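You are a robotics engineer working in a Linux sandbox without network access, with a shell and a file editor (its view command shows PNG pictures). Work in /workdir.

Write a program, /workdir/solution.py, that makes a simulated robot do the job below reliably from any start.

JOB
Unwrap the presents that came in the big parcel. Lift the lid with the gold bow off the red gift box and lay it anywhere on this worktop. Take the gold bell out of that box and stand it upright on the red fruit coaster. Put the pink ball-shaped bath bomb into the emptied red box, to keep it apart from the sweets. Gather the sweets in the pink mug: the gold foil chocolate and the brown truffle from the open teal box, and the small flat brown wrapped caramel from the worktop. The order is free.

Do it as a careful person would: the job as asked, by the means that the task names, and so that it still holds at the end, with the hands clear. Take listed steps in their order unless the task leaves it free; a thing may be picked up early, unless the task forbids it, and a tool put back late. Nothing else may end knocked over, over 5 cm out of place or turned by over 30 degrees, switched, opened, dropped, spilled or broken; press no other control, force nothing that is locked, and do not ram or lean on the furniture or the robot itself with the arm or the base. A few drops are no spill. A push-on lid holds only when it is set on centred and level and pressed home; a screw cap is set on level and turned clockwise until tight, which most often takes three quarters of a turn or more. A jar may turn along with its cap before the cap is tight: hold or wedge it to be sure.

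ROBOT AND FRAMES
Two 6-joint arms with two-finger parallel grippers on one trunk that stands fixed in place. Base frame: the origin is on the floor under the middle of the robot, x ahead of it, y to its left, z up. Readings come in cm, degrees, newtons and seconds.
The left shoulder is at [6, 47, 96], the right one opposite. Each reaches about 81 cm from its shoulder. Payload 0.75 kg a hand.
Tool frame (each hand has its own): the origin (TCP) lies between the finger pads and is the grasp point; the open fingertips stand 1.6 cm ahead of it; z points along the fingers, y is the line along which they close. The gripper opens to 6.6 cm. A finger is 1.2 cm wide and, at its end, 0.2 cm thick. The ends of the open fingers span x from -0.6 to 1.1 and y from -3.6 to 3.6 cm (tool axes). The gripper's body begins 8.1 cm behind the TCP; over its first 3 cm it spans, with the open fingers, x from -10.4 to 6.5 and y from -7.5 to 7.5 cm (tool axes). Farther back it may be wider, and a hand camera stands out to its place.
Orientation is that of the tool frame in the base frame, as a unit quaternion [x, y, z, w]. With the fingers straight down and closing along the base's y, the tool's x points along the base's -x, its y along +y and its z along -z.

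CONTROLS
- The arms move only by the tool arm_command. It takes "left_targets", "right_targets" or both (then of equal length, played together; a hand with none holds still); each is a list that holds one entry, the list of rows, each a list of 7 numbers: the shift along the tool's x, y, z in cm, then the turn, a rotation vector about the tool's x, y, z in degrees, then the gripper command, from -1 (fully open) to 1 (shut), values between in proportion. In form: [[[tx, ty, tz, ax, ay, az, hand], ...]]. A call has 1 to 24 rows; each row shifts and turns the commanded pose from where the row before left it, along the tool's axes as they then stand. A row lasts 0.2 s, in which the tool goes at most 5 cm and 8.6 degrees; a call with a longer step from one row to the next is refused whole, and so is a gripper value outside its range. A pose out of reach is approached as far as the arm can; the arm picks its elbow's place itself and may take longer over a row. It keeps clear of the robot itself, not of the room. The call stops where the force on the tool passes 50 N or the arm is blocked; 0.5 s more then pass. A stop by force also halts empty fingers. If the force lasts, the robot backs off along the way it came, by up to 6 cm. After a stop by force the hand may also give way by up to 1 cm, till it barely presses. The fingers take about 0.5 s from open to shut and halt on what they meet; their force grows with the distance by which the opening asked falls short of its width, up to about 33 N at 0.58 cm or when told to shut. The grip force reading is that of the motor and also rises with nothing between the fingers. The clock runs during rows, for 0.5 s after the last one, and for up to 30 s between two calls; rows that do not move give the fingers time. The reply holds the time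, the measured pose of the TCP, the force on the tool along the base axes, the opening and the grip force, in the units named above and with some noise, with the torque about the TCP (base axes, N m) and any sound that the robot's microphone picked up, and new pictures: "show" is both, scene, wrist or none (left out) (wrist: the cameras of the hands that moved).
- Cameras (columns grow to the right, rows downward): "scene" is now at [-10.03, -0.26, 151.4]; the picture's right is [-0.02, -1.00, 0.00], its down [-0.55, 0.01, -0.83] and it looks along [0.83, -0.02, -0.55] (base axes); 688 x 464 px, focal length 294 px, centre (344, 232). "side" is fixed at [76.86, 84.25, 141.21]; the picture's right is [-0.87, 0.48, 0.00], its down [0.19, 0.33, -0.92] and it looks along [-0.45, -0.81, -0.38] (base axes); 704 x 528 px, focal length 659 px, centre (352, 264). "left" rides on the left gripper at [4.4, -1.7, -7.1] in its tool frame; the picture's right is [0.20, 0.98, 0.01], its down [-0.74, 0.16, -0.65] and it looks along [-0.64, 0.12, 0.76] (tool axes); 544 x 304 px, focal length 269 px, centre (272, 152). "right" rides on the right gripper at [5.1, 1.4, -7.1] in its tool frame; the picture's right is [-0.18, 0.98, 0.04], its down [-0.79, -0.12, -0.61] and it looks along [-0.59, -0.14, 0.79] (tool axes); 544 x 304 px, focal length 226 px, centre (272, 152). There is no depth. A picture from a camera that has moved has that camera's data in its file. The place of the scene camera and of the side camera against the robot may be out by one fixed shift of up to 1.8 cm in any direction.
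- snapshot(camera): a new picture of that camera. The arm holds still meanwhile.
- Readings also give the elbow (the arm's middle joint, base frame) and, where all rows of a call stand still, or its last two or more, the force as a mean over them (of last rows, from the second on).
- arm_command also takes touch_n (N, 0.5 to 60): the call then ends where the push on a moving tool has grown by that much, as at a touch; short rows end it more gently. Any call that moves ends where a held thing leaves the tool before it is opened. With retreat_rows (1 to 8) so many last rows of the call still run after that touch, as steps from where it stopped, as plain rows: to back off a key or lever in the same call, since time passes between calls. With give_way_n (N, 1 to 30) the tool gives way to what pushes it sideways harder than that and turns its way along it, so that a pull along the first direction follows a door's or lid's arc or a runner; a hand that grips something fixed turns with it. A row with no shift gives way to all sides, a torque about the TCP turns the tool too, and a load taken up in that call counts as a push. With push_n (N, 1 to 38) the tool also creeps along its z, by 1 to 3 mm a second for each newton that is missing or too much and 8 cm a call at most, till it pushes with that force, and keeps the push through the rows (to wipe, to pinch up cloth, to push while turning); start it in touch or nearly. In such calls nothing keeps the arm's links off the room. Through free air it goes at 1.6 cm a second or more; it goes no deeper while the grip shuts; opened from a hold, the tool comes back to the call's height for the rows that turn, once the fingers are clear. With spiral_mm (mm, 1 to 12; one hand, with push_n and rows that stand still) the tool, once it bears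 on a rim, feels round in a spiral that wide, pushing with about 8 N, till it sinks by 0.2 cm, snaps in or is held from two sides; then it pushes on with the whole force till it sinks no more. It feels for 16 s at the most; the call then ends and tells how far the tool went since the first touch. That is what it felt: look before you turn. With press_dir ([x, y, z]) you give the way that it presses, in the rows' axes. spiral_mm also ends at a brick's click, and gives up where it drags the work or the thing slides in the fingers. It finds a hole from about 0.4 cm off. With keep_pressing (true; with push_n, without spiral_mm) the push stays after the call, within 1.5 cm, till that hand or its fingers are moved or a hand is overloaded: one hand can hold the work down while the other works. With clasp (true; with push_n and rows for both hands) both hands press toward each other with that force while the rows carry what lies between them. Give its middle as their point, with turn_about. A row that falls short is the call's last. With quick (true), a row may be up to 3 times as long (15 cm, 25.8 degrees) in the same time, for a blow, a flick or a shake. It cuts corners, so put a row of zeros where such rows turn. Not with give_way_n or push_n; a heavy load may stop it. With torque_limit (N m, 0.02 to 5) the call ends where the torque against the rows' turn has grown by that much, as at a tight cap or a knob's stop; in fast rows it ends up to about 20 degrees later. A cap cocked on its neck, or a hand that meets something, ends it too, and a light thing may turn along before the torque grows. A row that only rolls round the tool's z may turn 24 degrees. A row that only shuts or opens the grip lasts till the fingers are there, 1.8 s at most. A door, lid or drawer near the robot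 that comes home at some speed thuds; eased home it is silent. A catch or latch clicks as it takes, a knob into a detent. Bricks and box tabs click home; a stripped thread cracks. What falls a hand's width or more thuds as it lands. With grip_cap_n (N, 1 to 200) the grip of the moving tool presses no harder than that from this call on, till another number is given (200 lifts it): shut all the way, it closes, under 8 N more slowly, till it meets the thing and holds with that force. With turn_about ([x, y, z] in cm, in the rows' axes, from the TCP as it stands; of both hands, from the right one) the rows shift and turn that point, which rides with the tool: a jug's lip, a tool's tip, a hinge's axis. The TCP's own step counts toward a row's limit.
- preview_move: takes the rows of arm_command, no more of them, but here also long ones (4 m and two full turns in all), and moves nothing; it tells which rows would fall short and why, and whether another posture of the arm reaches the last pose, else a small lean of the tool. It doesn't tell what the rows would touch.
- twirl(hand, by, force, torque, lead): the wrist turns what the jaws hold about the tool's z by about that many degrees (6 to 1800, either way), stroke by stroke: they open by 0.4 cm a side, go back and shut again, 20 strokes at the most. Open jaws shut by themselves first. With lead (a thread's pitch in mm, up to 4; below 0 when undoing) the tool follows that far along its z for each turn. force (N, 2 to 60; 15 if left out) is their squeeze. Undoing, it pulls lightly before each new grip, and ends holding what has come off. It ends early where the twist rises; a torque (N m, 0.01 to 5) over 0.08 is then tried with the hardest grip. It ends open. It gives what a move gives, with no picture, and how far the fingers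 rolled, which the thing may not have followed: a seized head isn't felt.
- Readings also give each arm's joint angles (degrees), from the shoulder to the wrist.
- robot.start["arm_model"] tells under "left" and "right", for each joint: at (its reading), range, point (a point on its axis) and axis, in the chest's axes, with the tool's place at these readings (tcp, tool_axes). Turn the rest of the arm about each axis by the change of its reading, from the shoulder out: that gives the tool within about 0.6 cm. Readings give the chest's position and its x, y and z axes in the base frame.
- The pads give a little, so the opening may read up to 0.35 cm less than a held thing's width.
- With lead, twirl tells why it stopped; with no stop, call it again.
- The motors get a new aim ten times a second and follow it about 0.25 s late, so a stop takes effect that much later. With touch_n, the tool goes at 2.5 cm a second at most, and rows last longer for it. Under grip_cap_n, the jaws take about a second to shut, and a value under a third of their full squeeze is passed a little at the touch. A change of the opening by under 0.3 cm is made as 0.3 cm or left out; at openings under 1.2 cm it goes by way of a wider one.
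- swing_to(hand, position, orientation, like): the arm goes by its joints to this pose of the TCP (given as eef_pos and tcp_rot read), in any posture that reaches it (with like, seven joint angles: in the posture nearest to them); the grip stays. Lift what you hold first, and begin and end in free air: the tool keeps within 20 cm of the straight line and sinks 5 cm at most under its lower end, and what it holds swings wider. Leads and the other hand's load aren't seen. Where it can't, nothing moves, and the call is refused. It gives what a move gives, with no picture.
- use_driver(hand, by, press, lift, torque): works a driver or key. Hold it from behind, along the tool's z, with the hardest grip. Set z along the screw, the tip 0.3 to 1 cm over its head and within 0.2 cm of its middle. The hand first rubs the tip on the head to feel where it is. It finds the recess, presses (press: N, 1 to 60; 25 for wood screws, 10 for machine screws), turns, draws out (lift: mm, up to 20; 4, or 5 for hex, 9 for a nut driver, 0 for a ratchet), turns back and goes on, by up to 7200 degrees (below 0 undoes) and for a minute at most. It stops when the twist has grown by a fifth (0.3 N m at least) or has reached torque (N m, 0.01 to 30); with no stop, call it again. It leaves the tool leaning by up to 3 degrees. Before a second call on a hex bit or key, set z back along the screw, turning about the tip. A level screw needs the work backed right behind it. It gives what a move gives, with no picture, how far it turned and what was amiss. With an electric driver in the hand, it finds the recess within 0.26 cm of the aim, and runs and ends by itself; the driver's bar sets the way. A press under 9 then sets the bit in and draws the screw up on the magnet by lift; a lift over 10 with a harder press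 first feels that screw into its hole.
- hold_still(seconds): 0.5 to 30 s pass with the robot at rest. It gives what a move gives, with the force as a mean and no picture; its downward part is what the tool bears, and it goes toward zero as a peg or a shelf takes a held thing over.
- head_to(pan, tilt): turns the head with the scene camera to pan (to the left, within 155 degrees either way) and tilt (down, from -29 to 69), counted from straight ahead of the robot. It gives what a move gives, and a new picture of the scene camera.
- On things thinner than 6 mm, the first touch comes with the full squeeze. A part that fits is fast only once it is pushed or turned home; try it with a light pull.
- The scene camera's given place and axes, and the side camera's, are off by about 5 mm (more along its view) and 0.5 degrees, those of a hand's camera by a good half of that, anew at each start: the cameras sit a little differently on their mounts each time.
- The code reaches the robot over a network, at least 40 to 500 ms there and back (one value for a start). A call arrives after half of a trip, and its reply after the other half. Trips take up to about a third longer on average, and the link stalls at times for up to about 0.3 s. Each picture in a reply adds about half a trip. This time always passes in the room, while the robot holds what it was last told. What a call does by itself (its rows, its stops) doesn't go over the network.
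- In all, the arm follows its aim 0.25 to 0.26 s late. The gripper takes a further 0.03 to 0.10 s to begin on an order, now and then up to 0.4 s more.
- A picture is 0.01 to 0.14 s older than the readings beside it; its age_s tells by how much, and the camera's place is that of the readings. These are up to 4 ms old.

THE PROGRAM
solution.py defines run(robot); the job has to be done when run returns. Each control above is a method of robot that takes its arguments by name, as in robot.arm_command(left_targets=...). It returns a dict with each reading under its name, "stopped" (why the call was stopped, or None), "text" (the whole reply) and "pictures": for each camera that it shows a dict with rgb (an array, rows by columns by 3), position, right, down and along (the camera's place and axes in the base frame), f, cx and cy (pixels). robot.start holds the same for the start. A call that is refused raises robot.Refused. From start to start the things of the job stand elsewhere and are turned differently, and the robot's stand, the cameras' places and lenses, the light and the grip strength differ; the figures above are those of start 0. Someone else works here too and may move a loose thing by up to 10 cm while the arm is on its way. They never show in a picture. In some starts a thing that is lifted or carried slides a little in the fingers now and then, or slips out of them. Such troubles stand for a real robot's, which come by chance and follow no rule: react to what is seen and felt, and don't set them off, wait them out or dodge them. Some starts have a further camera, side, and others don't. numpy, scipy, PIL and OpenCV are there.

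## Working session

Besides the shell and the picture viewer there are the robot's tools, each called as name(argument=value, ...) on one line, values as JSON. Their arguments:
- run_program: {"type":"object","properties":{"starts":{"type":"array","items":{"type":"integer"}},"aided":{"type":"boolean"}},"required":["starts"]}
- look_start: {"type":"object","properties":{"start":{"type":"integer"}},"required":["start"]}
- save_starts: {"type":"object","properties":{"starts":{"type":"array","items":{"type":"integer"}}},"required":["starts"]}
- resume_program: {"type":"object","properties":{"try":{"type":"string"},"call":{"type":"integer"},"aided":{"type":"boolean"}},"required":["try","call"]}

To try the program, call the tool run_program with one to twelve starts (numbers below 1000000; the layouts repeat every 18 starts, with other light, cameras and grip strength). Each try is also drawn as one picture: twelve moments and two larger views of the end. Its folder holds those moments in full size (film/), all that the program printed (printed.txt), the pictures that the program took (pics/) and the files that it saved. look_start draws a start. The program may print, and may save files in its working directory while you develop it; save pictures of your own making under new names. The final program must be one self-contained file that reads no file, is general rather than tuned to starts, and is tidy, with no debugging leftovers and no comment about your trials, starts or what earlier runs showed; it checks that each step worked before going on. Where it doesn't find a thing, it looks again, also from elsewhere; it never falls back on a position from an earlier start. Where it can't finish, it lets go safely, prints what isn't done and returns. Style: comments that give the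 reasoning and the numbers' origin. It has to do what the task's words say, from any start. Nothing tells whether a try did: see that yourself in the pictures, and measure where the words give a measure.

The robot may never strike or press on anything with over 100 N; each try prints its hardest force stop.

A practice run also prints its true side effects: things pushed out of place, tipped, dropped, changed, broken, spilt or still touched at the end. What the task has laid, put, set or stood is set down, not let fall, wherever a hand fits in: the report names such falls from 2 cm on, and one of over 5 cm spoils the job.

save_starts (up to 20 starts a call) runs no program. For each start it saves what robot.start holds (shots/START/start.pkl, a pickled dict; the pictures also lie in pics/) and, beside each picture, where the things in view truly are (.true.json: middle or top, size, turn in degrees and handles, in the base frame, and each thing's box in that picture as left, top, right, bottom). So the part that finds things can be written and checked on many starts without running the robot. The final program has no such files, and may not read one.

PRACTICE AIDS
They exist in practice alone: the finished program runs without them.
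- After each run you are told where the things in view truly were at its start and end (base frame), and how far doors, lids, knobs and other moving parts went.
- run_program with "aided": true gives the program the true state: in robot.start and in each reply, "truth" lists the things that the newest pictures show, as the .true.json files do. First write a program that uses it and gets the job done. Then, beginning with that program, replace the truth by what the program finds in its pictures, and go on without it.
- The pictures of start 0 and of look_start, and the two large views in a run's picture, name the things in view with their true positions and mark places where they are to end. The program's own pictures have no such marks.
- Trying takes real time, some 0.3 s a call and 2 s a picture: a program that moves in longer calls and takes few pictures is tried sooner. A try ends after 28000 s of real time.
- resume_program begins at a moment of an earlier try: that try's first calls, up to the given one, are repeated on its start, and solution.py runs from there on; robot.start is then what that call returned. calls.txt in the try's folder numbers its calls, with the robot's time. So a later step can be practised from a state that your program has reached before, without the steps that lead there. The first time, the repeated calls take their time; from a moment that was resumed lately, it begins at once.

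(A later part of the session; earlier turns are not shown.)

```bash
cd /workdir; mkdir -p tmp; cat > tmp/m.py <<'E'
import json,glob,pickle,numpy as np,cv2
for s in range(18):
    d=pickle.load(open(f'shots/{s}/start.pkl','rb'))
    print('==',s,list(d['pictures']),d['left_eef_pos'],d['right_eef_pos'],d['head pan, tilt'],[ (p['f'],p['rgb'].shape[:2]) for p in d['pictures'].values()], d['pictures']['scene']['position'])
    try: t=json.load(open(f'shots/{s}/pics/000_scene.true.json'))
    except Exception: continue
    for o in sorted(t['things'],key=lambda o:o['name']): print('   ',o['name'],o['centre'],o['size'],o['yaw'],o['tilt'],o['foot_top_z'])
for k in range(5):
    ims=[]
    for s in range(4*k,min(18,4*k+4)):
        im=cv2.imread(f'shots/{s}/pics/000_scene.png'); im=cv2.resize(im,(688*3//2,464*3//2),interpolation=cv2.INTER_CUBIC)
        cv2.putText(im,str(s),(10,30),0,1,(0,255,0),2); ims.append(im)
    while len(ims)<4: ims.append(ims[0]*0)
    cv2.imwrite(f'tmp/sc{k}.png',np.vstack([np.hstack(ims[:2]),np.hstack(ims[2:])]))
E
python3 tmp/m.py
```

```text
== 0 ['scene', 'right', 'left', 'side'] [30.07, 46.98, 119.56] [25.81, -13.3, 119.8] [-1.4, 33.6] [(293.8, (464, 688)), (225.8, (304, 544)), (268.8, (304, 544)), (659.1, (528, 704))] [-10.03  -0.26 151.4 ]
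    bath bomb [43.9, -38.2, 94.4] [6.6, 6.7, 6.0] 148.0 0 [91.4, 97.4]
    box lid [45.7, -4.2, 101.0] [13.8, 13.8, 4.2] -82.0 0 [98.9, 103.1]
    chocolate truffle [44.4, 10.8, 92.9] [3.1, 3.1, 2.2] -76.0 0 [91.8, 94.0]
    foil chocolate [43.2, 14.6, 92.7] [2.3, 2.4, 1.8] -76.0 0 [91.8, 93.5]
    front packing tape [56.7, -24.9, 99.9] [4.8, 16.9, 0.0] -90.0 90 [91.5, 108.3]
    fruit coaster [62.4, 4.2, 91.6] [9.8, 9.8, 0.4] 60.0 0 [91.4, 91.8]
    gift box [45.7, -4.2, 96.2] [13.1, 13.1, 9.7] -82.0 0 [91.4, 101.1]
    gift box [43.8, 12.7, 94.5] [10.1, 10.1, 6.2] -76.0 0 [91.4, 97.6]
    mug [55.1, 23.5, 96.1] [11.6, 7.8, 9.5] -103.0 0 [91.4, 100.9]
    mug [61.4, 38.8, 96.3] [12.1, 8.2, 9.8] -110.0 0 [91.4, 101.2]
    wrapped caramel [44.5, 35.5, 92.3] [4.2, 9.4, 1.9] 161.0 0 [91.4, 93.3]
== 1 ['scene', 'right', 'left', 'side'] [25.67, 13.5, 119.86] [30.0, -47.02, 115.73] [1.8, 51.9] [(285.4, (464, 688)), (249.4, (304, 544)), (251.8, (304, 544)), (633.6, (528, 704))] [-11.85   0.27 148.27]
    bath bomb [44.2, -31.6, 94.4] [6.2, 6.3, 5.8] 177.0 0 [91.5, 97.3]
    box lid [43.7, -0.3, 101.1] [13.8, 13.8, 4.2] -103.0 0 [99.0, 103.2]
    chocolate truffle [39.0, 15.5, 93.0] [3.1, 3.1, 2.2] -100.0 0 [91.9, 94.1]
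    foil chocolate [39.4, 19.5, 92.8] [2.3, 2.4, 1.8] -100.0 0 [91.9, 93.6]
    front packing tape [58.5, -19.0, 100.0] [4.8, 16.9, 0.0] -83.0 90 [91.6, 108.4]
    fruit coaster [64.0, 25.5, 91.7] [9.8, 9.8, 0.4] 22.0 0 [91.5, 91.9]
    gift box [43.7, -0.4, 96.3] [13.1, 13.1, 9.7] -103.0 0 [91.5, 101.2]
    gift box [39.2, 17.5, 94.6] [10.1, 10.1, 6.2] -100.0 0 [91.5, 97.7]
    mug [39.0, 38.2, 96.2] [11.6, 7.8, 9.5] -173.0 0 [91.5, 101.0]
    tumbler [44.1, -60.0, 96.4] [8.1, 7.9, 9.8] 135.0 0 [91.5, 101.3]
    wooden star [49.6, -71.1, 92.3] [7.7, 7.3, 1.6] -83.0 0 [91.5, 93.1]
    wrapped caramel [36.2, 27.3, 92.4] [4.2, 9.4, 1.9] 84.0 0 [91.5, 93.4]
== 2 ['scene', 'right', 'left', 'side'] [29.14, 20.17, 118.75] [30.03, -47.04, 115.81] [1.1, 46.3] [(256.4, (464, 688)), (257.1, (304, 544)), (275.3, (304, 544)), (566.5, (528, 704))] [-11.19   0.19 149.15]
    bath bomb [30.3, -34.7, 93.0] [6.1, 6.2, 5.4] 89.0 0 [90.3, 95.8]
    big parcel [68.6, -46.8, 98.8] [60.0, 30.0, 16.9] -88.0 0 [90.3, 107.3]
    box lid [40.3, 3.0, 99.9] [13.8, 13.8, 4.2] -76.0 0 [97.8, 102.0]
    chocolate truffle [40.2, 19.1, 91.8] [3.1, 3.1, 2.2] -75.0 0 [90.7, 92.9]
    foil chocolate [38.9, 22.9, 91.6] [2.3, 2.4, 1.8] -75.0 0 [90.7, 92.5]
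    front packing tape [52.7, -17.3, 98.8] [4.8, 16.9, 0.0] -88.0 90 [90.4, 107.3]
    fruit coaster [59.7, 14.1, 90.5] [9.8, 9.8, 0.4] 25.0 0 [90.3, 90.7]
    gift box [40.3, 3.0, 95.2] [13.1, 13.1, 9.7] -76.0 0 [90.3, 100.0]
    gift box [39.5, 21.0, 93.4] [10.1, 10.1, 6.2] -75.0 0 [90.3, 96.5]
    marker pen [58.0, 2.7, 91.2] [1.8, 1.8, 11.9] -98.0 90 [90.0, 92.4]
    mug [55.2, 28.5, 95.1] [11.6, 7.8, 9.5] -2.0 0 [90.3, 99.8]
    wooden star [39.1, -68.4, 91.1] [6.9, 6.6, 1.5] -88.0 0 [90.3, 91.8]
    wrapped caramel [38.0, 46.3, 91.3] [4.2, 9.4, 1.9] -3.0 0 [90.3, 92.2]
== 3 ['scene', 'right', 'left', 'side'] [28.67, 20.9, 119.51] [30.04, -47.01, 115.84] [11.0, 42.1] [(349.1, (464, 688)), (244.2, (304, 544)), (266.2, (304, 544)), (602.6, (528, 704))] [-10.93   1.9  149.88]
    bath bomb [53.5, -20.2, 94.0] [6.4, 6.5, 5.9] 52.0 0 [91.1, 97.0]
    box lid [51.9, 13.5, 100.7] [13.8, 13.8, 4.2] -78.0 0 [98.6, 102.8]
    chocolate truffle [48.0, 29.4, 92.6] [3.1, 3.1, 2.2] -89.0 0 [91.5, 93.7]
    cocoa tin [52.0, -44.4, 97.4] [7.8, 7.8, 12.6] 94.0 0 [91.1, 103.7]
    foil chocolate [47.7, 33.4, 92.4] [2.3, 2.4, 1.8] -89.0 0 [91.5, 93.2]
    fruit coaster [68.6, 30.4, 91.3] [9.8, 9.8, 0.4] 165.0 0 [91.1, 91.5]
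    gift box [51.9, 13.4, 95.9] [13.1, 13.1, 9.7] -78.0 0 [91.1, 100.8]
    gift box [47.8, 31.4, 94.2] [10.1, 10.1, 6.2] -89.0 0 [91.1, 97.3]
    lid [52.0, -44.4, 103.1] [8.6, 8.6, 1.8] 94.0 0 [102.2, 104.0]
    mug [57.4, 43.8, 95.8] [11.6, 7.8, 9.5] -92.0 0 [91.1, 100.6]
    wooden star [54.8, -57.8, 91.9] [7.1, 6.8, 1.6] -84.0 0 [91.1, 92.6]
    wrapped caramel [41.3, 48.7, 92.0] [4.2, 9.4, 1.9] -98.0 0 [91.1, 93.0]
== 4 ['scene', 'right', 'left', 'side'] [27.47, 22.42, 120.18] [30.02, -47.03, 115.77] [12.9, 41.7] [(339.0, (464, 688)), (243.9, (304, 544)), (265.4, (304, 544)), (547.4, (528, 704))] [-10.96   2.23 149.95]
== 5 ['scene', 'right', 'left', 'side'] [30.03, 47.06, 115.71] [28.38, -30.84, 122.42] [-17.8, 36.1] [(320.2, (464, 688)), (227.9, (304, 544)), (257.1, (304, 544)), (702.2, (528, 704))] [-10.72  -3.21 150.96]
    bath bomb [36.8, -66.2, 94.4] [6.5, 6.6, 5.5] -100.0 0 [91.7, 97.1]
    box lid [44.2, -21.7, 101.3] [13.8, 13.8, 4.2] -96.0 0 [99.2, 103.3]
    chocolate truffle [45.4, -4.9, 93.2] [3.1, 3.1, 2.2] -79.0 0 [92.1, 94.3]
    foil chocolate [44.4, -1.0, 92.9] [2.3, 2.4, 1.8] -79.0 0 [92.1, 93.8]
    front packing tape [52.5, -42.7, 100.2] [4.8, 16.9, 0.0] -97.0 90 [91.7, 108.6]
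    fruit coaster [66.7, -5.6, 91.8] [9.8, 9.8, 0.4] -17.0 0 [91.7, 92.0]
    gift box [44.2, -21.7, 96.5] [13.1, 13.1, 9.7] -96.0 0 [91.7, 101.4]
    gift box [44.9, -2.9, 94.8] [10.1, 10.1, 6.2] -79.0 0 [91.7, 97.9]
    marker pen [60.7, -23.7, 92.5] [1.8, 1.8, 11.9] -107.0 90 [91.3, 93.7]
    mug [53.5, 6.3, 96.4] [11.6, 7.8, 9.5] 176.0 0 [91.7, 101.2]
    top packing tape [67.5, -44.5, 108.6] [4.8, 30.0, 0.0] -97.0 0 [108.6, 108.7]
    wrapped caramel [52.1, 19.0, 92.6] [4.2, 9.4, 1.9] -180.0 0 [91.7, 93.5]
== 6 ['scene', 'right', 'left', 'side'] [28.35, 21.29, 118.42] [30.0, -46.96, 115.73] [0.9, 42.2] [(320.6, (464, 688)), (233.1, (304, 544)), (275.2, (304, 544)), (650.6, (528, 704))] [-10.76   0.15 149.85]
    bath bomb [41.6, -29.0, 92.7] [6.6, 6.7, 5.3] -173.0 0 [90.0, 95.4]
    big parcel [68.8, -40.4, 98.5] [60.0, 30.0, 16.9] -96.0 0 [90.0, 107.0]
    box lid [47.4, 11.7, 99.6] [13.8, 13.8, 4.2] -88.0 0 [97.5, 101.7]
    chocolate truffle [49.3, 29.2, 91.5] [3.1, 3.1, 2.2] -92.0 0 [90.4, 92.6]
    foil chocolate [49.2, 33.1, 91.3] [2.3, 2.4, 1.8] -92.0 0 [90.4, 92.2]
    fruit coaster [63.5, 21.7, 90.2] [9.8, 9.8, 0.4] -87.0 0 [90.0, 90.4]
    gift box [47.4, 11.6, 94.9] [13.1, 13.1, 9.7] -88.0 0 [90.0, 99.7]
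    gift box [49.2, 31.2, 93.1] [10.1, 10.1, 6.2] -92.0 0 [90.0, 96.2]
    mug [52.7, 54.8, 94.8] [11.6, 7.8, 9.5] 81.0 0 [90.0, 99.5]
    teaspoon [34.7, -72.3, 90.4] [13.5, 2.9, 1.2] -96.0 16 [89.3, 91.6]
    wooden star [35.8, -57.6, 90.9] [7.6, 7.2, 1.7] -96.0 180 [90.0, 91.7]
    wrapped caramel [41.8, 45.5, 91.0] [4.2, 9.4, 1.9] -81.0 0 [90.0, 91.9]
== 7 ['scene', 'right', 'left', 'side'] [29.86, 19.24, 119.33] [30.05, -46.96, 115.74] [3.4, 51.6] [(344.2, (464, 688)), (270.9, (304, 544)), (229.8, (304, 544)), (592.1, (528, 704))] [-11.83   0.53 148.31]
    bath bomb [28.6, -28.1, 94.0] [6.0, 6.1, 6.2] -112.0 0 [90.9, 97.1]
    big parcel [64.0, -48.8, 99.4] [60.0, 30.0, 16.9] -95.0 0 [90.9, 107.9]
    box lid [42.4, 4.6, 100.5] [13.8, 13.8, 4.2] -94.0 0 [98.4, 102.6]
    chocolate truffle [42.9, 20.4, 92.4] [3.1, 3.1, 2.2] -98.0 0 [91.3, 93.5]
    foil chocolate [43.2, 24.4, 92.2] [2.3, 2.4, 1.8] -98.0 0 [91.3, 93.1]
    front packing tape [51.9, -17.6, 99.4] [4.8, 16.9, 0.0] -95.0 90 [91.0, 107.9]
    fruit coaster [66.2, 14.8, 91.1] [9.8, 9.8, 0.4] 160.0 0 [90.9, 91.3]
    gift box [42.4, 4.6, 95.8] [13.1, 13.1, 9.7] -94.0 0 [90.9, 100.6]
    gift box [43.1, 22.4, 94.0] [10.1, 10.1, 6.2] -98.0 0 [90.9, 97.1]
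    juice carton [64.5, 31.7, 102.6] [6.9, 6.9, 23.3] -134.0 0 [90.9, 114.2]
    lid [64.5, 31.7, 114.0] [2.7, 2.7, 1.1] -134.0 0 [113.5, 114.6]
    marker pen [59.5, 1.6, 91.8] [1.8, 1.8, 11.9] -105.0 90 [90.6, 93.0]
    mug [46.7, 45.4, 95.7] [11.6, 7.8, 9.5] 82.0 0 [90.9, 100.4]
    wooden star [32.1, -66.7, 91.7] [7.3, 7.0, 1.6] 85.0 180 [90.9, 92.5]
    wrapped caramel [41.6, 36.2, 91.9] [4.2, 9.4, 1.9] -107.0 0 [90.9, 92.8]
== 8 ['scene', 'right', 'left', 'side'] [27.38, 22.59, 118.83] [30.0, -47.01, 115.77] [11.0, 42.3] [(357.6, (464, 688)), (277.9, (304, 544)), (228.0, (304, 544)), (609.4, (528, 704))] [-10.96   1.89 149.84]
    bath bomb [47.3, -23.5, 93.5] [6.2, 6.3, 6.1] -9.0 0 [90.4, 96.6]
    box lid [48.1, 13.1, 100.0] [13.8, 13.8, 4.2] -89.0 0 [97.9, 102.1]
    chocolate truffle [44.0, 28.3, 91.9] [3.1, 3.1, 2.2] -74.0 0 [90.8, 93.0]
    foil chocolate [42.7, 32.1, 91.7] [2.3, 2.4, 1.8] -74.0 0 [90.8, 92.6]
    fruit coaster [67.1, 35.2, 90.6] [9.8, 9.8, 0.4] -5.0 0 [90.4, 90.8]
    gift box [48.1, 13.0, 95.3] [13.1, 13.1, 9.7] -89.0 0 [90.4, 100.1]
    gift box [43.4, 30.2, 93.5] [10.1, 10.1, 6.2] -74.0 0 [90.4, 96.6]
    mug [43.1, 51.3, 95.2] [11.6, 7.8, 9.5] 92.0 0 [90.4, 99.9]
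    tumbler [51.4, -46.6, 95.0] [7.6, 7.4, 9.2] -94.0 0 [90.4, 99.6]
    wooden star [51.2, -57.0, 91.2] [6.7, 6.3, 1.5] -84.0 0 [90.4, 91.9]
    wrapped caramel [33.4, 42.3, 91.4] [4.2, 9.4, 1.9] 168.0 0 [90.4, 92.3]
== 9 ['scene', 'right', 'left', 'side'] [27.17, 22.88, 118.77] [30.03, -47.02, 115.77] [6.9, 36.9] [(279.8, (464, 688)), (276.8, (304, 544)), (234.4, (304, 544)), (605.7, (528, 704))] [-10.36   1.24 150.8 ]
    bath bomb [29.0, -30.4, 93.3] [5.8, 5.9, 6.0] 84.0 0 [90.3, 96.3]
    big parcel [66.2, -42.2, 98.8] [60.0, 30.0, 16.9] -91.0 0 [90.3, 107.2]
    box lid [41.4, 8.3, 99.9] [13.8, 13.8, 4.2] -80.0 0 [97.8, 102.0]
    chocolate truffle [40.0, 25.6, 91.8] [3.1, 3.1, 2.2] -77.0 0 [90.7, 92.9]
    foil chocolate [38.9, 29.5, 91.6] [2.3, 2.4, 1.8] -77.0 0 [90.7, 92.4]
    front packing tape [51.7, -12.0, 98.8] [4.8, 16.9, 0.0] -91.0 90 [90.4, 107.2]
    fruit coaster [61.4, 18.8, 90.5] [9.8, 9.8, 0.4] -126.0 0 [90.3, 90.7]
    gift box [41.4, 8.3, 95.1] [13.1, 13.1, 9.7] -80.0 0 [90.3, 100.0]
    gift box [39.4, 27.5, 93.4] [10.1, 10.1, 6.2] -77.0 0 [90.3, 96.5]
    marker pen [57.8, 7.8, 91.2] [1.8, 1.8, 11.9] -101.0 90 [90.0, 92.4]
    mug [54.1, 33.2, 95.0] [11.6, 7.8, 9.5] 2.0 0 [90.3, 99.8]
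    teaspoon [35.2, -77.2, 90.7] [13.5, 2.9, 1.2] -90.0 16 [89.5, 91.9]
    wooden star [35.0, -62.4, 91.1] [7.4, 7.0, 1.6] -91.0 180 [90.3, 91.9]
    wrapped caramel [34.6, 55.9, 91.2] [4.2, 9.4, 1.9] 178.0 0 [90.3, 92.2]
== 10 ['scene', 'right', 'left', 'side'] [30.49, 18.26, 118.43] [29.97, -47.02, 115.79] [14.9, 39.3] [(272.2, (464, 688)), (267.6, (304, 544)), (235.5, (304, 544)), (656.7, (528, 704))] [-10.82   2.63 150.38]
== 11 ['scene', 'right', 'left', 'side'] [30.34, 28.79, 118.66] [30.01, -47.01, 115.76] [10.8, 39.0] [(319.9, (464, 688)), (245.6, (304, 544)), (237.6, (304, 544)), (609.3, (528, 704))] [-10.64   1.91 150.43]
    bath bomb [35.3, -21.7, 93.3] [6.5, 6.6, 6.1] 78.0 0 [90.3, 96.3]
    big parcel [67.7, -40.6, 98.7] [60.0, 30.0, 16.9] -90.0 0 [90.3, 107.2]
    box lid [42.3, 9.8, 99.9] [13.8, 13.8, 4.2] -101.0 0 [97.8, 101.9]
    chocolate truffle [40.2, 25.1, 91.8] [3.1, 3.1, 2.2] -90.0 0 [90.7, 92.9]
    foil chocolate [39.9, 29.1, 91.5] [2.3, 2.4, 1.8] -90.0 0 [90.7, 92.4]
    fruit coaster [60.0, 19.8, 90.4] [9.8, 9.8, 0.4] -97.0 0 [90.3, 90.6]
    gift box [42.3, 9.8, 95.1] [13.1, 13.1, 9.7] -101.0 0 [90.3, 100.0]
    gift box [40.0, 27.1, 93.4] [10.1, 10.1, 6.2] -90.0 0 [90.3, 96.5]
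    marker pen [58.7, 9.3, 91.1] [1.8, 1.8, 11.9] -100.0 90 [89.9, 92.3]
    mug [49.7, 34.5, 95.0] [11.6, 7.8, 9.5] -94.0 0 [90.3, 99.8]
    mug [57.9, 53.1, 95.2] [12.1, 8.2, 9.8] -110.0 0 [90.3, 100.1]
    teaspoon [37.2, -75.9, 90.6] [13.5, 2.9, 1.2] -90.0 16 [89.5, 91.8]
    tumbler [33.7, 63.9, 94.8] [7.5, 7.3, 9.1] -98.0 0 [90.3, 99.3]
    tumbler [66.4, 36.0, 94.8] [7.5, 7.3, 9.1] -50.0 0 [90.3, 99.3]
    wooden star [37.5, -61.2, 91.1] [7.6, 7.2, 1.6] -90.0 0 [90.3, 91.9]
    wrapped caramel [43.1, 50.9, 91.2] [4.2, 9.4, 1.9] -168.0 0 [90.3, 92.1]
== 12 ['scene', 'right', 'left', 'side'] [27.51, 31.59, 119.97] [30.07, -46.98, 115.8] [12.3, 41.5] [(268.5, (464, 688)), (242.6, (304, 544)), (260.7, (304, 544)), (556.5, (528, 704))] [-10.92   2.13 149.98]
    bath bomb [35.5, -23.5, 94.4] [5.7, 5.8, 5.8] -92.0 0 [91.5, 97.3]
    box lid [49.9, 18.2, 101.1] [13.8, 13.8, 4.2] -86.0 0 [99.0, 103.2]
    box lid [38.9, -83.7, 93.6] [10.8, 10.8, 4.2] -94.0 0 [91.5, 95.7]
    chocolate truffle [48.7, 34.1, 93.0] [3.1, 3.1, 2.2] -97.0 0 [91.9, 94.1]
    foil chocolate [48.8, 38.1, 92.8] [2.3, 2.4, 1.8] -97.0 0 [91.9, 93.7]
    fruit coaster [63.6, 29.2, 91.7] [9.8, 9.8, 0.4] -81.0 0 [91.5, 91.9]
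    gift box [49.9, 18.2, 96.4] [13.1, 13.1, 9.7] -86.0 0 [91.5, 101.2]
    gift box [48.8, 36.1, 94.6] [10.1, 10.1, 6.2] -97.0 0 [91.5, 97.7]
    mug [63.5, 40.5, 96.3] [11.6, 7.8, 9.5] -26.0 0 [91.5, 101.0]
    teaspoon [40.1, -66.4, 91.9] [13.5, 2.9, 1.2] -93.0 16 [90.7, 93.1]
    wooden star [41.3, -51.8, 92.3] [7.3, 6.9, 1.5] -94.0 0 [91.5, 93.0]
    wrapped caramel [56.8, 56.7, 92.5] [4.2, 9.4, 1.9] -137.0 0 [91.5, 93.4]
== 13 ['scene', 'right', 'left', 'side'] [27.61, 22.3, 120.03] [30.02, -47.01, 115.79] [12.0, 39.5] [(331.1, (464, 688)), (223.9, (304, 544)), (256.4, (304, 544)), (725.3, (528, 704))] [-10.72   2.13 150.34]
== 14 ['scene', 'right', 'left', 'side'] [26.64, 23.41, 118.49] [29.99, -46.98, 115.79] [10.7, 44.8] [(280.9, (464, 688)), (272.9, (304, 544)), (244.0, (304, 544)), (725.3, (528, 704))] [-11.19   1.79 149.42]
    bath bomb [42.2, -25.1, 92.9] [6.5, 6.6, 5.6] -39.0 0 [90.0, 95.7]
    big parcel [64.5, -42.8, 98.5] [60.0, 30.0, 16.9] -92.0 0 [90.0, 107.0]
    box lid [40.9, 9.3, 99.6] [13.8, 13.8, 4.2] -91.0 0 [97.5, 101.7]
    chocolate truffle [39.1, 25.9, 91.5] [3.1, 3.1, 2.2] -103.0 0 [90.4, 92.6]
    foil chocolate [39.7, 29.8, 91.3] [2.3, 2.4, 1.8] -103.0 0 [90.4, 92.2]
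    front packing tape [50.8, -12.2, 98.5] [4.8, 16.9, 0.0] -92.0 90 [90.1, 107.0]
    fruit coaster [56.7, 17.2, 90.2] [9.8, 9.8, 0.4] 74.0 0 [90.0, 90.4]
    gift box [40.9, 9.3, 94.9] [13.1, 13.1, 9.7] -91.0 0 [90.0, 99.7]
    gift box [39.4, 27.9, 93.1] [10.1, 10.1, 6.2] -103.0 0 [90.0, 96.2]
    juice carton [47.3, 54.3, 101.7] [6.9, 6.9, 23.3] 50.0 0 [90.0, 113.3]
    lid [47.3, 54.3, 113.1] [2.7, 2.7, 1.1] 50.0 0 [112.6, 113.7]
    marker pen [57.4, 7.4, 90.9] [1.8, 1.8, 11.9] -103.0 90 [89.7, 92.1]
    mug [52.7, 29.8, 94.8] [11.6, 7.8, 9.5] -48.0 0 [90.0, 99.5]
    teaspoon [32.6, -76.9, 90.4] [13.5, 2.9, 1.2] -92.0 16 [89.2, 91.6]
    wooden star [38.7, -60.5, 90.8] [6.8, 6.5, 1.6] -76.0 0 [90.0, 91.6]
    wrapped caramel [33.4, 44.4, 91.0] [4.2, 9.4, 1.9] 61.0 0 [90.0, 91.9]
== 15 ['scene', 'right', 'left', 'side'] [25.54, 13.88, 119.19] [30.01, -47.01, 115.74] [6.7, 38.3] [(339.3, (464, 688)), (236.0, (304, 544)), (241.6, (304, 544)), (548.6, (528, 704))] [-10.47   1.2  150.55]
    bath bomb [45.4, -36.3, 93.6] [6.0, 6.1, 5.5] -137.0 0 [90.9, 96.3]
    box lid [52.3, 4.9, 100.5] [13.8, 13.8, 4.2] -85.0 0 [98.4, 102.5]
    chocolate truffle [52.3, 21.3, 92.4] [3.1, 3.1, 2.2] -95.0 0 [91.3, 93.5]
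    foil chocolate [52.4, 25.3, 92.1] [2.3, 2.4, 1.8] -95.0 0 [91.3, 93.0]
    fruit coaster [64.7, 18.8, 91.0] [9.8, 9.8, 0.4] -99.0 0 [90.9, 91.2]
    gift box [52.3, 4.9, 95.7] [13.1, 13.1, 9.7] -85.0 0 [90.9, 100.6]
    gift box [52.4, 23.3, 94.0] [10.1, 10.1, 6.2] -95.0 0 [90.9, 97.1]
    mug [69.2, 32.4, 95.6] [11.6, 7.8, 9.5] -77.0 0 [90.9, 100.4]
    wooden star [43.1, -65.1, 91.6] [7.2, 6.9, 1.6] -94.0 0 [90.9, 92.4]
    wrapped caramel [50.4, 39.2, 91.8] [4.2, 9.4, 1.9] 91.0 0 [90.9, 92.7]
== 16 ['scene', 'right', 'left', 'side'] [25.64, 13.56, 119.93] [30.01, -47.02, 115.71] [6.2, 44.4] [(289.6, (464, 688)), (256.9, (304, 544)), (256.4, (304, 544)), (725.3, (528, 704))] [-11.04   1.06 149.48]
    bath bomb [45.2, -28.7, 94.1] [5.8, 5.9, 5.3] -118.0 0 [91.5, 96.8]
    big parcel [65.7, -47.0, 100.0] [60.0, 30.0, 16.9] -90.0 0 [91.5, 108.4]
    box lid [38.8, 3.6, 101.1] [13.8, 13.8, 4.2] -105.0 0 [99.0, 103.2]
    chocolate truffle [37.5, 18.8, 93.0] [3.1, 3.1, 2.2] -98.0 0 [91.9, 94.1]
    foil chocolate [37.8, 22.7, 92.8] [2.3, 2.4, 1.8] -98.0 0 [91.9, 93.6]
    front packing tape [50.8, -17.0, 100.0] [4.8, 16.9, 0.0] -90.0 90 [91.6, 108.4]
    fruit coaster [52.9, 16.0, 91.7] [9.8, 9.8, 0.4] -71.0 0 [91.5, 91.9]
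    gift box [38.8, 3.6, 96.3] [13.1, 13.1, 9.7] -105.0 0 [91.5, 101.2]
    gift box [37.6, 20.7, 94.6] [10.1, 10.1, 6.2] -98.0 0 [91.5, 97.7]
    marker pen [56.7, 2.8, 92.4] [1.8, 1.8, 11.9] -100.0 90 [91.2, 93.6]
    mug [54.7, 30.5, 96.2] [11.6, 7.8, 9.5] -112.0 0 [91.5, 101.0]
    wooden star [35.5, -67.7, 92.3] [7.5, 7.1, 1.7] -90.0 0 [91.5, 93.2]
    wrapped caramel [36.9, 44.9, 92.4] [4.2, 9.4, 1.9] 140.0 0 [91.5, 93.4]
== 17 ['scene', 'right', 'left', 'side'] [28.84, 20.72, 119.75] [30.03, -47.06, 115.82] [10.5, 48.3] [(304.1, (464, 688)), (229.0, (304, 544)), (228.3, (304, 544)), (618.6, (528, 704))] [-11.58   1.7  148.83]
    bath bomb [32.6, -25.5, 94.2] [6.1, 6.2, 5.8] 135.0 0 [91.3, 97.1]
    big parcel [70.5, -41.2, 99.8] [60.0, 30.0, 16.9] -88.0 0 [91.3, 108.3]
    box lid [43.6, 8.4, 100.9] [13.8, 13.8, 4.2] -102.0 0 [98.8, 103.0]
    chocolate truffle [40.4, 23.2, 92.8] [3.1, 3.1, 2.2] -97.0 0 [91.7, 93.9]
    cocoa tin [47.9, -53.3, 97.6] [7.8, 7.8, 12.6] -175.0 0 [91.3, 103.9]
    foil chocolate [40.6, 27.2, 92.6] [2.3, 2.4, 1.8] -97.0 0 [91.7, 93.5]
    fruit coaster [66.2, 24.5, 91.5] [9.8, 9.8, 0.4] 61.0 0 [91.3, 91.7]
    gift box [43.5, 8.4, 96.2] [13.1, 13.1, 9.7] -102.0 0 [91.3, 101.0]
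    gift box [40.5, 25.2, 94.4] [10.1, 10.1, 6.2] -97.0 0 [91.3, 97.5]
    lid [47.9, -53.3, 103.3] [8.6, 8.6, 1.8] -175.0 0 [102.4, 104.2]
    marker pen [59.7, 8.3, 92.2] [1.8, 1.8, 11.9] -98.0 90 [91.0, 93.4]
    mug [54.6, 36.9, 96.1] [11.6, 7.8, 9.5] -63.0 0 [91.3, 100.8]
    teaspoon [41.2, -77.6, 91.7] [13.5, 2.9, 1.2] -88.0 16 [90.5, 92.9]
    wooden star [41.0, -62.9, 92.2] [7.0, 6.7, 1.7] -88.0 0 [91.3, 93.0]
    wrapped caramel [40.6, 35.1, 92.3] [4.2, 9.4, 1.9] -84.0 0 [91.3, 93.2]
```

View /workdir/tmp/sc0.png

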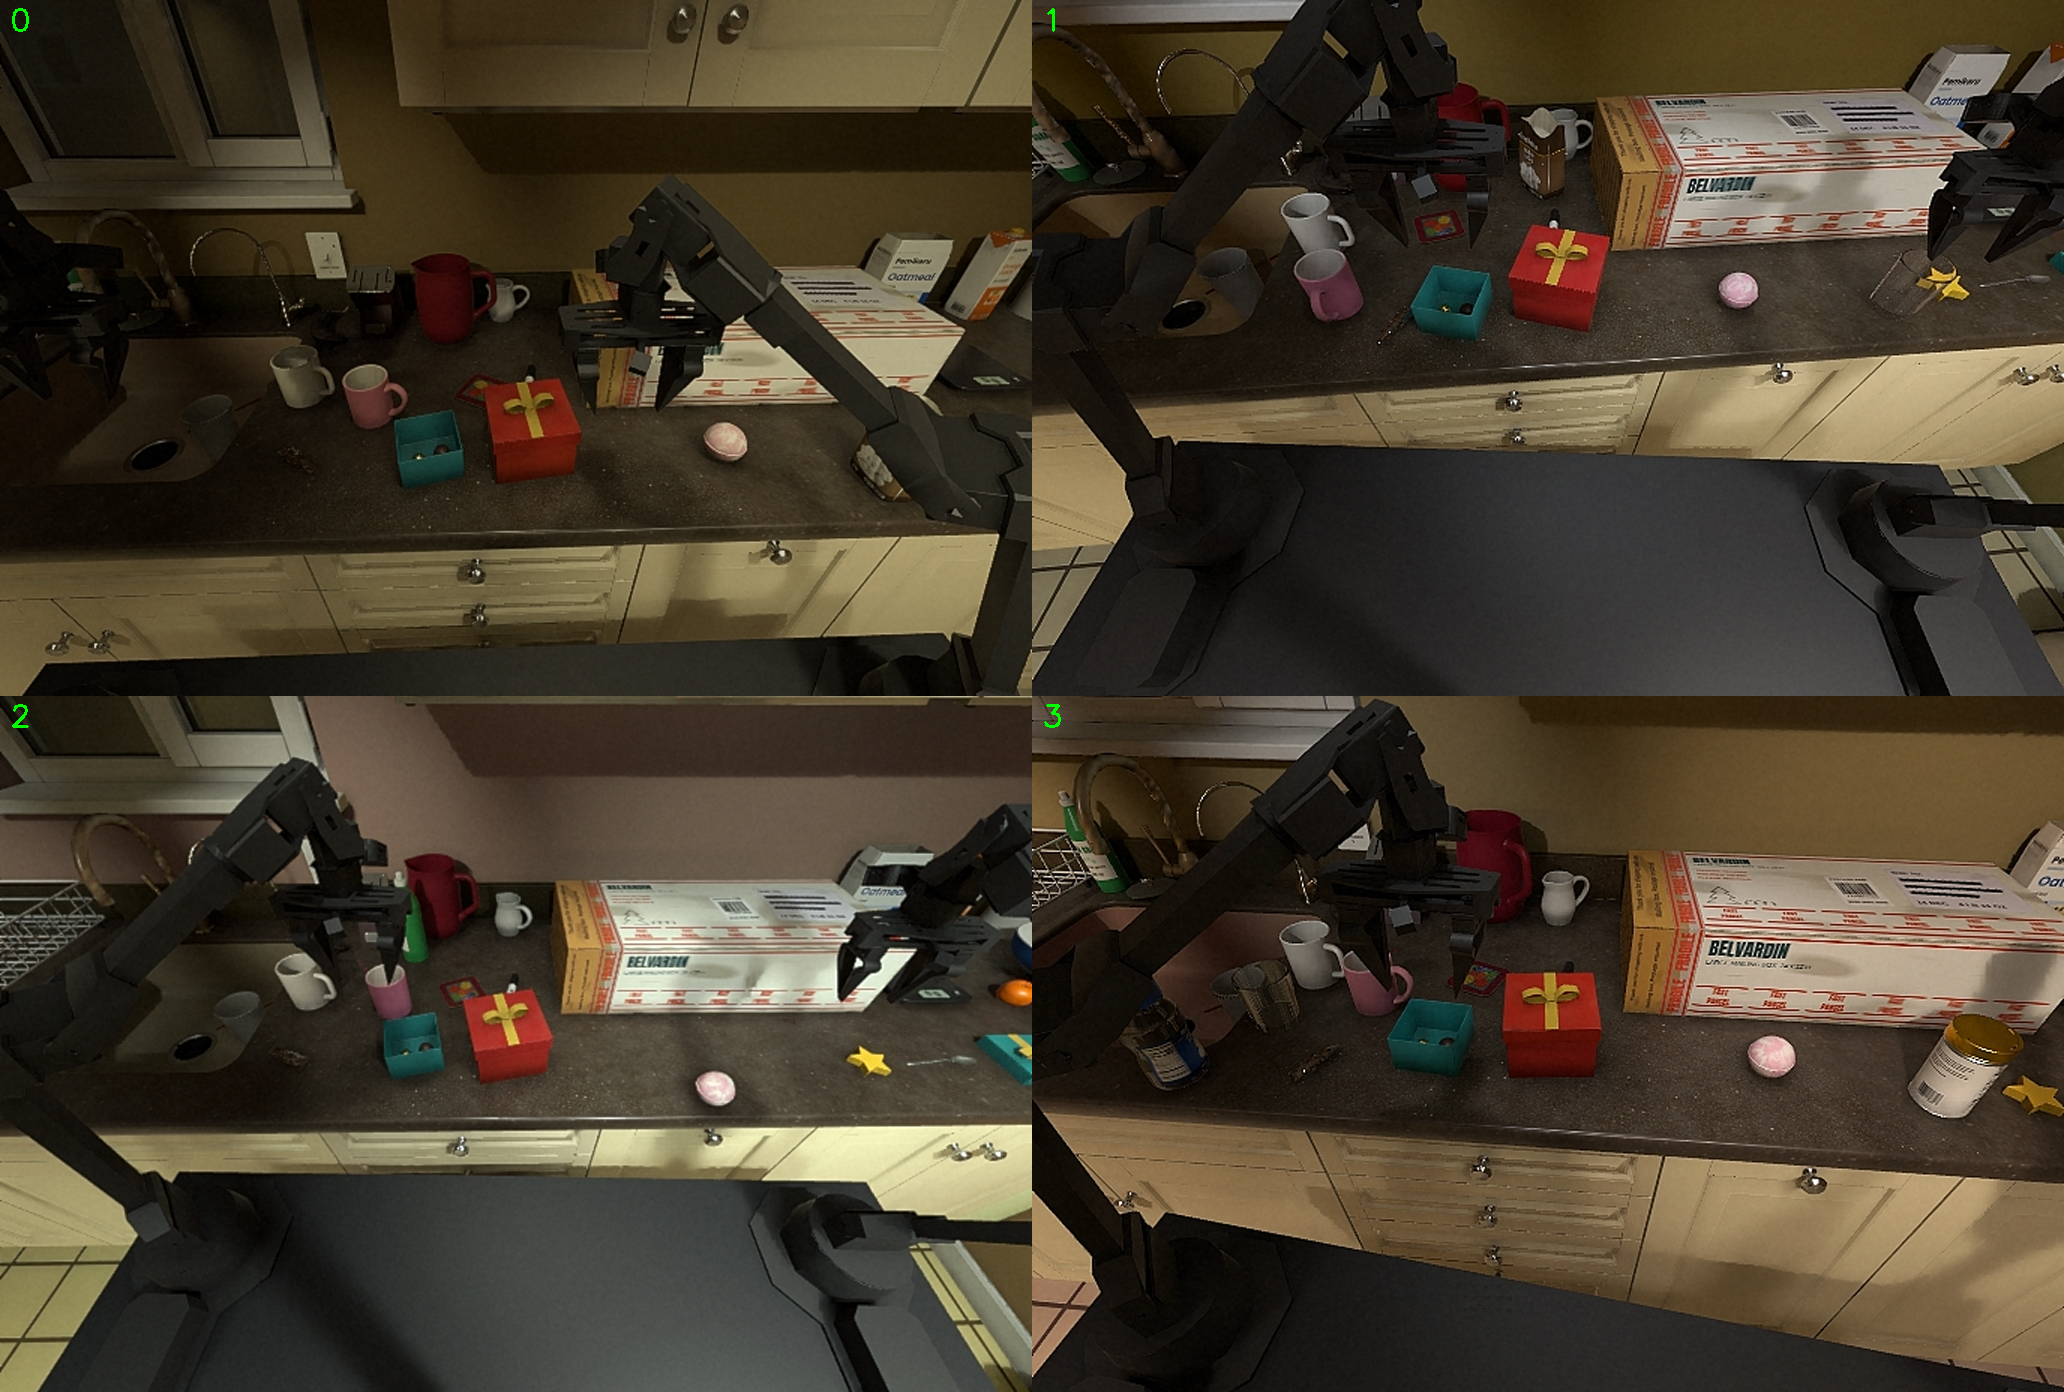

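```bash
cd /workdir; cat > tmp/m2.py <<'E'
import json,glob,pickle,numpy as np,cv2
def proj(c,P):
    d=np.asarray(P,float)-c['position']; z=d@c['along']
    return np.stack([c['cx']+c['f']*(d@c['right'])/z,c['cy']+c['f']*(d@c['down'])/z],-1)
ims=[]
for s in range(4,18):
    d=pickle.load(open(f'shots/{s}/start.pkl','rb'));c=d['pictures']['scene']
    v=int(proj(c,[52,10,95])[1])
    im=c['rgb'][max(0,v-90):max(0,v-90)+170,:,::-1].copy()
    im=cv2.resize(im,None,fx=1.4,fy=1.4,interpolation=cv2.INTER_CUBIC)
    cv2.putText(im,str(s),(10,30),0,1,(0,255,0),2); ims.append(im)
cv2.imwrite('tmp/a.png',np.vstack([np.hstack(ims[i:i+2]) for i in range(0,14,2)]))
E
python3 tmp/m2.py
```

```text
(no output)
```

View /workdir/tmp/a.png

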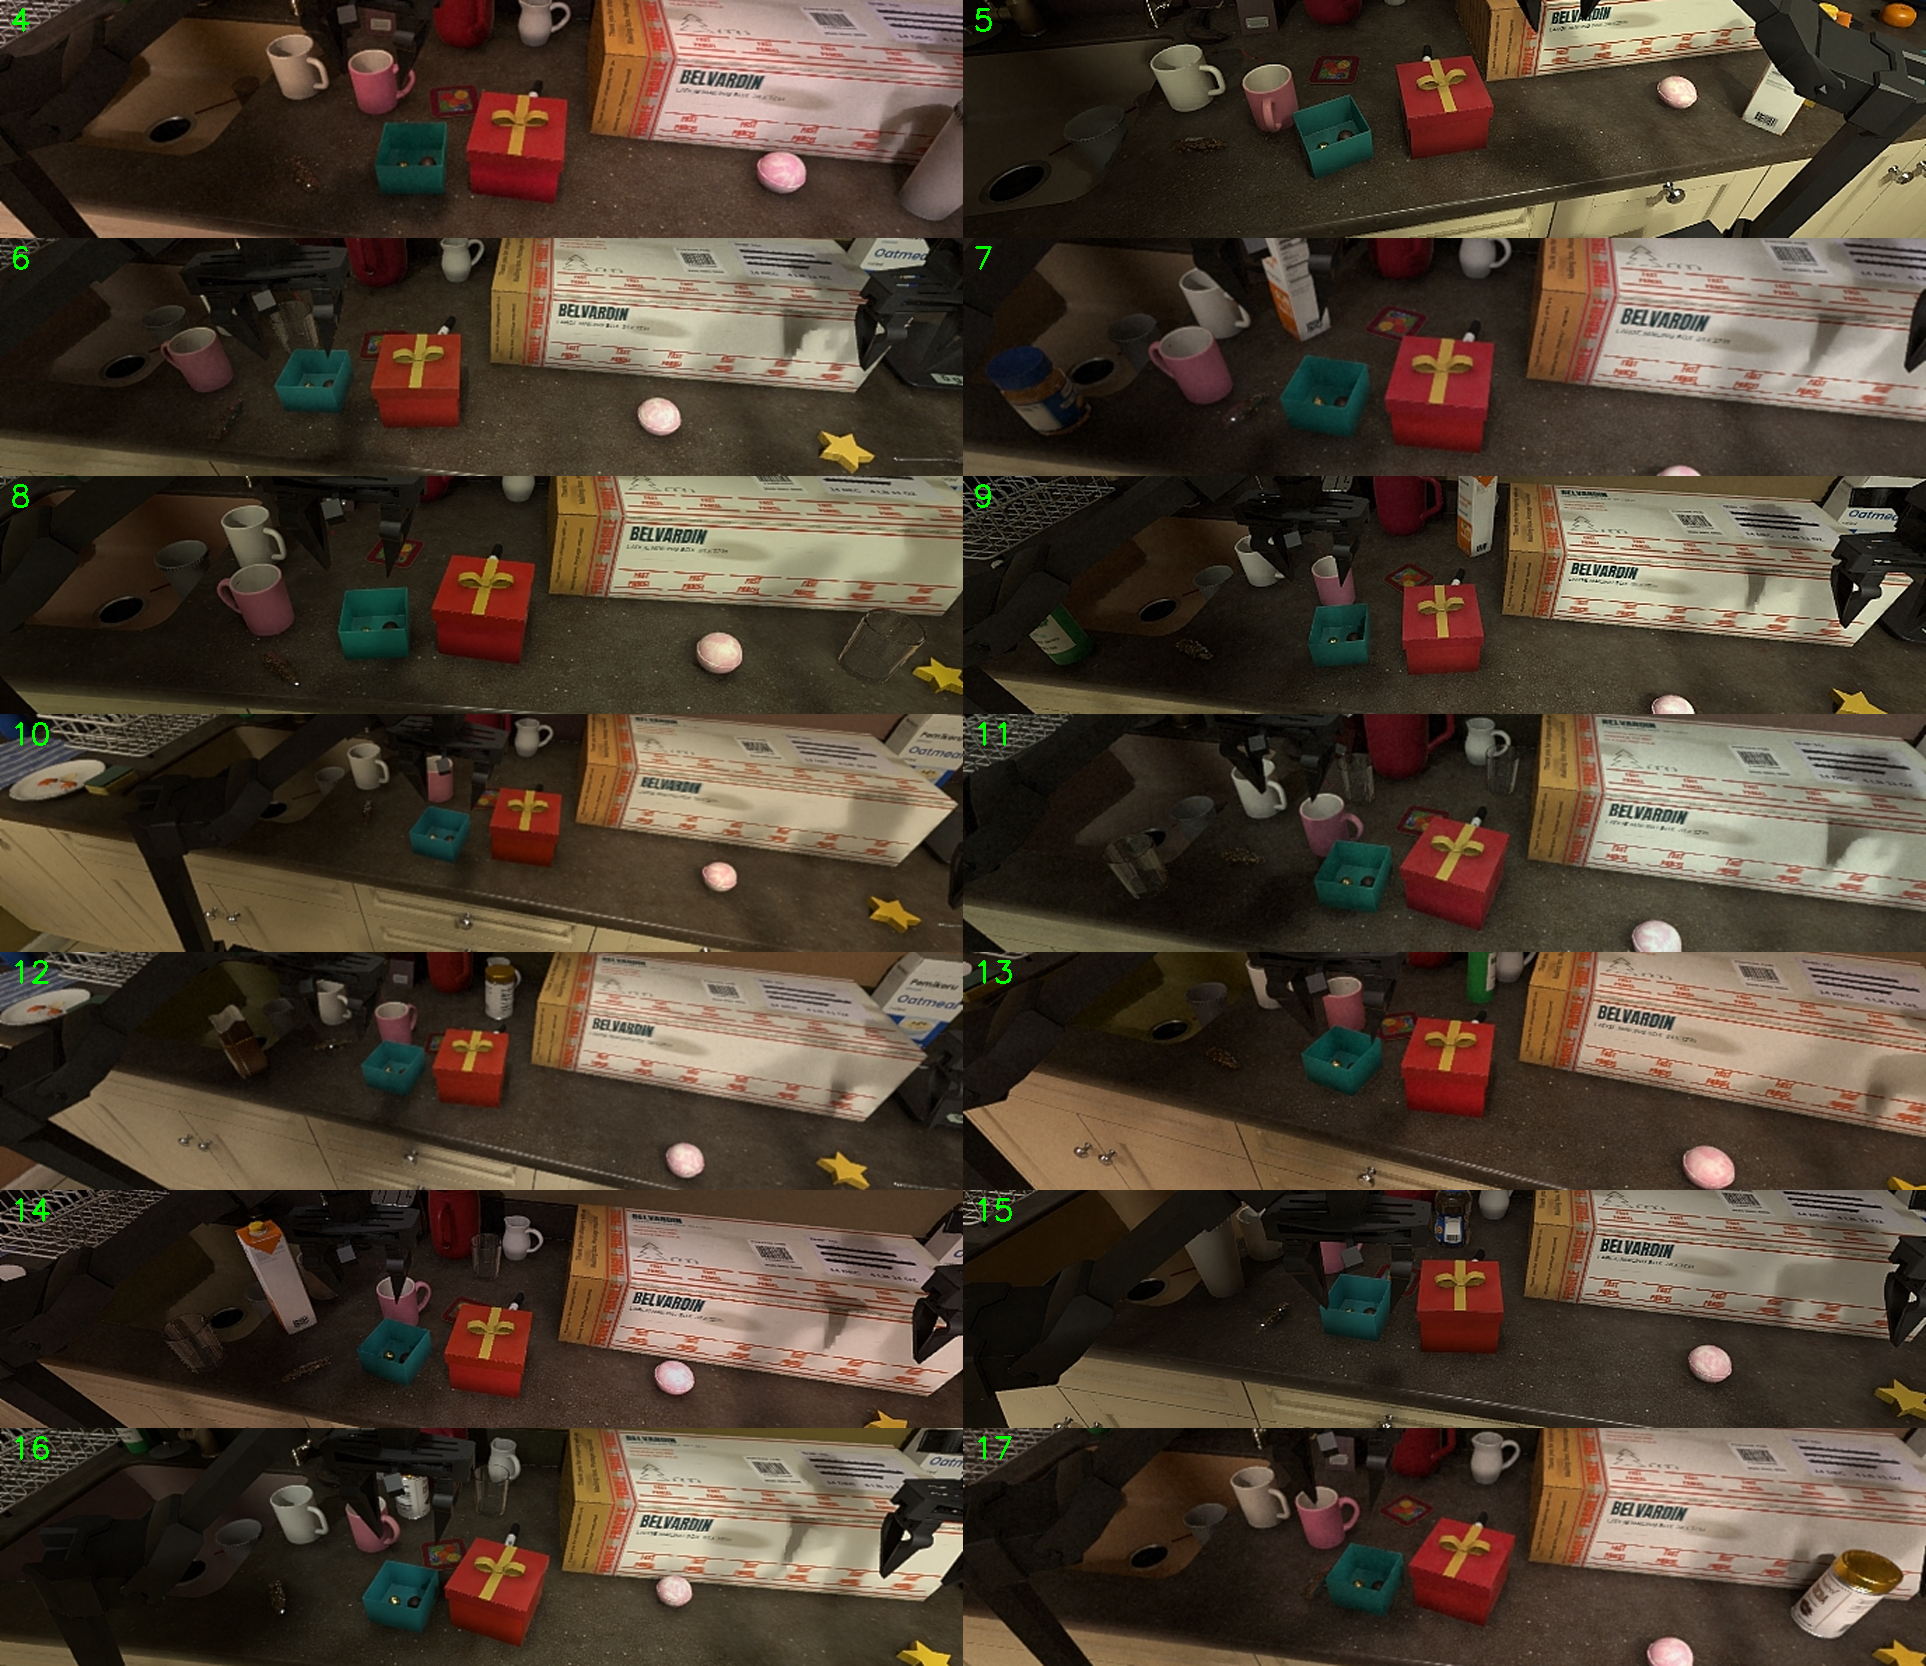

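```bash
cd /workdir; cat > tmp/m3.py <<'E'
import json,glob,pickle,numpy as np,cv2
from scipy.spatial.transform import Rotation as Rot
np.set_printoptions(precision=2,suppress=True,linewidth=200)
ims=[]
for s in range(18):
    d=pickle.load(open(f'shots/{s}/start.pkl','rb'))
    o=[]
    for h in('left','right'):
        c=d['pictures'][h];R=Rot.from_quat(d[h+'_tcp_rot']).as_matrix()
        o+=[R.T@(c['position']-d[h+'_eef_pos']),R.T@c['along']]
    r={}
    try:
        t=json.load(open(f'shots/{s}/pics/000_scene.true.json'))
        for x in t['things']:
            if x['name'] in('fruit coaster',) or x['size'][0] in(13.8,11.6,10.1): r[x['name'][:3]]=[round(np.hypot(x['centre'][0]-6,x['centre'][1]-y)) for y in(47,-47)]
    except Exception: pass
    print(s,*o,sorted(r.items()))
    if s in(1,2,3,7,9,12): ims.append(d['pictures']['left']['rgb'][::-1,::-1,::-1])
cv2.imwrite('tmp/a.png',np.vstack([np.hstack(ims[i:i+3]) for i in range(0,6,3)]))
E
python3 tmp/m3.py
```

```text
0 [ 4.51 -1.82 -7.12] [-0.64  0.12  0.76] [ 5.17  1.4  -7.09] [-0.59 -0.14  0.79] [('box', [65, 58]), ('fru', [71, 76]), ('gif', [51, 71]), ('mug', [54, 86])]
1 [ 5.41 -1.79 -7.14] [-0.65  0.13  0.75] [ 5.07  1.47 -7.16] [-0.56 -0.08  0.82] [('box', [60, 60]), ('fru', [62, 93]), ('gif', [44, 73]), ('mug', [34, 91])]
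2 [ 5.37 -0.99 -7.14] [-0.52  0.14  0.84] [ 5.56  1.66 -7.35] [-0.52 -0.12  0.84] [('box', [56, 61]), ('fru', [63, 81]), ('gif', [42, 76]), ('mug', [53, 90])]
3 [ 4.85 -1.92 -7.44] [-0.56  0.14  0.82] [ 5.17  1.55 -7.12] [-0.51 -0.2   0.84] [('box', [57, 76]), ('fru', [65, 100]), ('gif', [45, 89]), ('mug', [51, 104])]
4 [ 5.57 -1.4  -7.24] [-0.52  0.17  0.84] [ 5.03  1.66 -7.41] [-0.61 -0.18  0.77] []
5 [ 4.69 -1.15 -7.11] [-0.56  0.11  0.82] [ 5.42  1.03 -6.87] [-0.51 -0.17  0.84] [('box', [79, 46]), ('fru', [80, 73]), ('gif', [63, 59]), ('mug', [63, 71])]
6 [ 5.54 -1.73 -7.19] [-0.6   0.12  0.79] [ 5.26  0.75 -7.29] [-0.63 -0.16  0.76] [('box', [54, 72]), ('fru', [63, 90]), ('gif', [46, 89]), ('mug', [47, 112])]
7 [ 5.31 -2.12 -7.21] [-0.58  0.22  0.78] [ 4.92  1.27 -7.1 ] [-0.63 -0.16  0.76] [('box', [56, 63]), ('fru', [68, 86]), ('gif', [45, 79]), ('mug', [41, 101])]
8 [ 5.73 -1.73 -7.41] [-0.64  0.16  0.75] [ 5.69  1.25 -7.21] [-0.54 -0.2   0.82] [('box', [54, 73]), ('fru', [62, 102]), ('gif', [41, 86]), ('mug', [37, 105])]
9 [ 5.13 -1.97 -7.22] [-0.54  0.16  0.83] [ 4.88  0.7  -7.02] [-0.57 -0.15  0.81] [('box', [52, 66]), ('fru', [62, 86]), ('gif', [39, 82]), ('mug', [50, 94])]
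10 [ 5.15 -0.92 -7.45] [-0.51  0.16  0.85] [ 5.23  1.95 -7.06] [-0.58 -0.19  0.79] []
11 [ 4.53 -1.27 -6.95] [-0.53  0.07  0.84] [ 4.82  1.63 -6.91] [-0.59 -0.21  0.78] [('box', [52, 67]), ('fru', [60, 86]), ('gif', [39, 82]), ('mug', [45, 92])]
12 [ 5.2  -2.   -6.91] [-0.62  0.13  0.78] [ 4.71  1.13 -6.89] [-0.53 -0.11  0.84] [('box', [53, 79]), ('fru', [60, 96]), ('gif', [44, 93]), ('mug', [58, 105])]
13 [ 5.63 -1.41 -7.12] [-0.6   0.19  0.78] [ 4.87  1.32 -7.24] [-0.59 -0.14  0.8 ] []
14 [ 5.26 -1.04 -7.03] [-0.62  0.1   0.78] [ 5.    1.3  -7.26] [-0.59 -0.11  0.8 ] [('box', [51, 66]), ('fru', [59, 82]), ('gif', [38, 82]), ('mug', [50, 90])]
15 [ 4.72 -1.55 -7.16] [-0.58  0.22  0.79] [ 4.8   1.72 -6.98] [-0.59 -0.16  0.79] [('box', [63, 70]), ('fru', [65, 88]), ('gif', [52, 84]), ('mug', [65, 101])]
16 [ 5.46 -2.02 -7.42] [-0.53  0.1   0.84] [ 4.73  1.59 -7.25] [-0.5  -0.16  0.85] [('box', [54, 60]), ('fru', [56, 79]), ('gif', [41, 75]), ('mug', [51, 92])]
17 [ 5.19 -1.58 -7.21] [-0.56  0.19  0.81] [ 5.11  1.88 -6.84] [-0.57 -0.12  0.81] [('box', [54, 67]), ('fru', [64, 93]), ('gif', [41, 80]), ('mug', [50, 97])]
```

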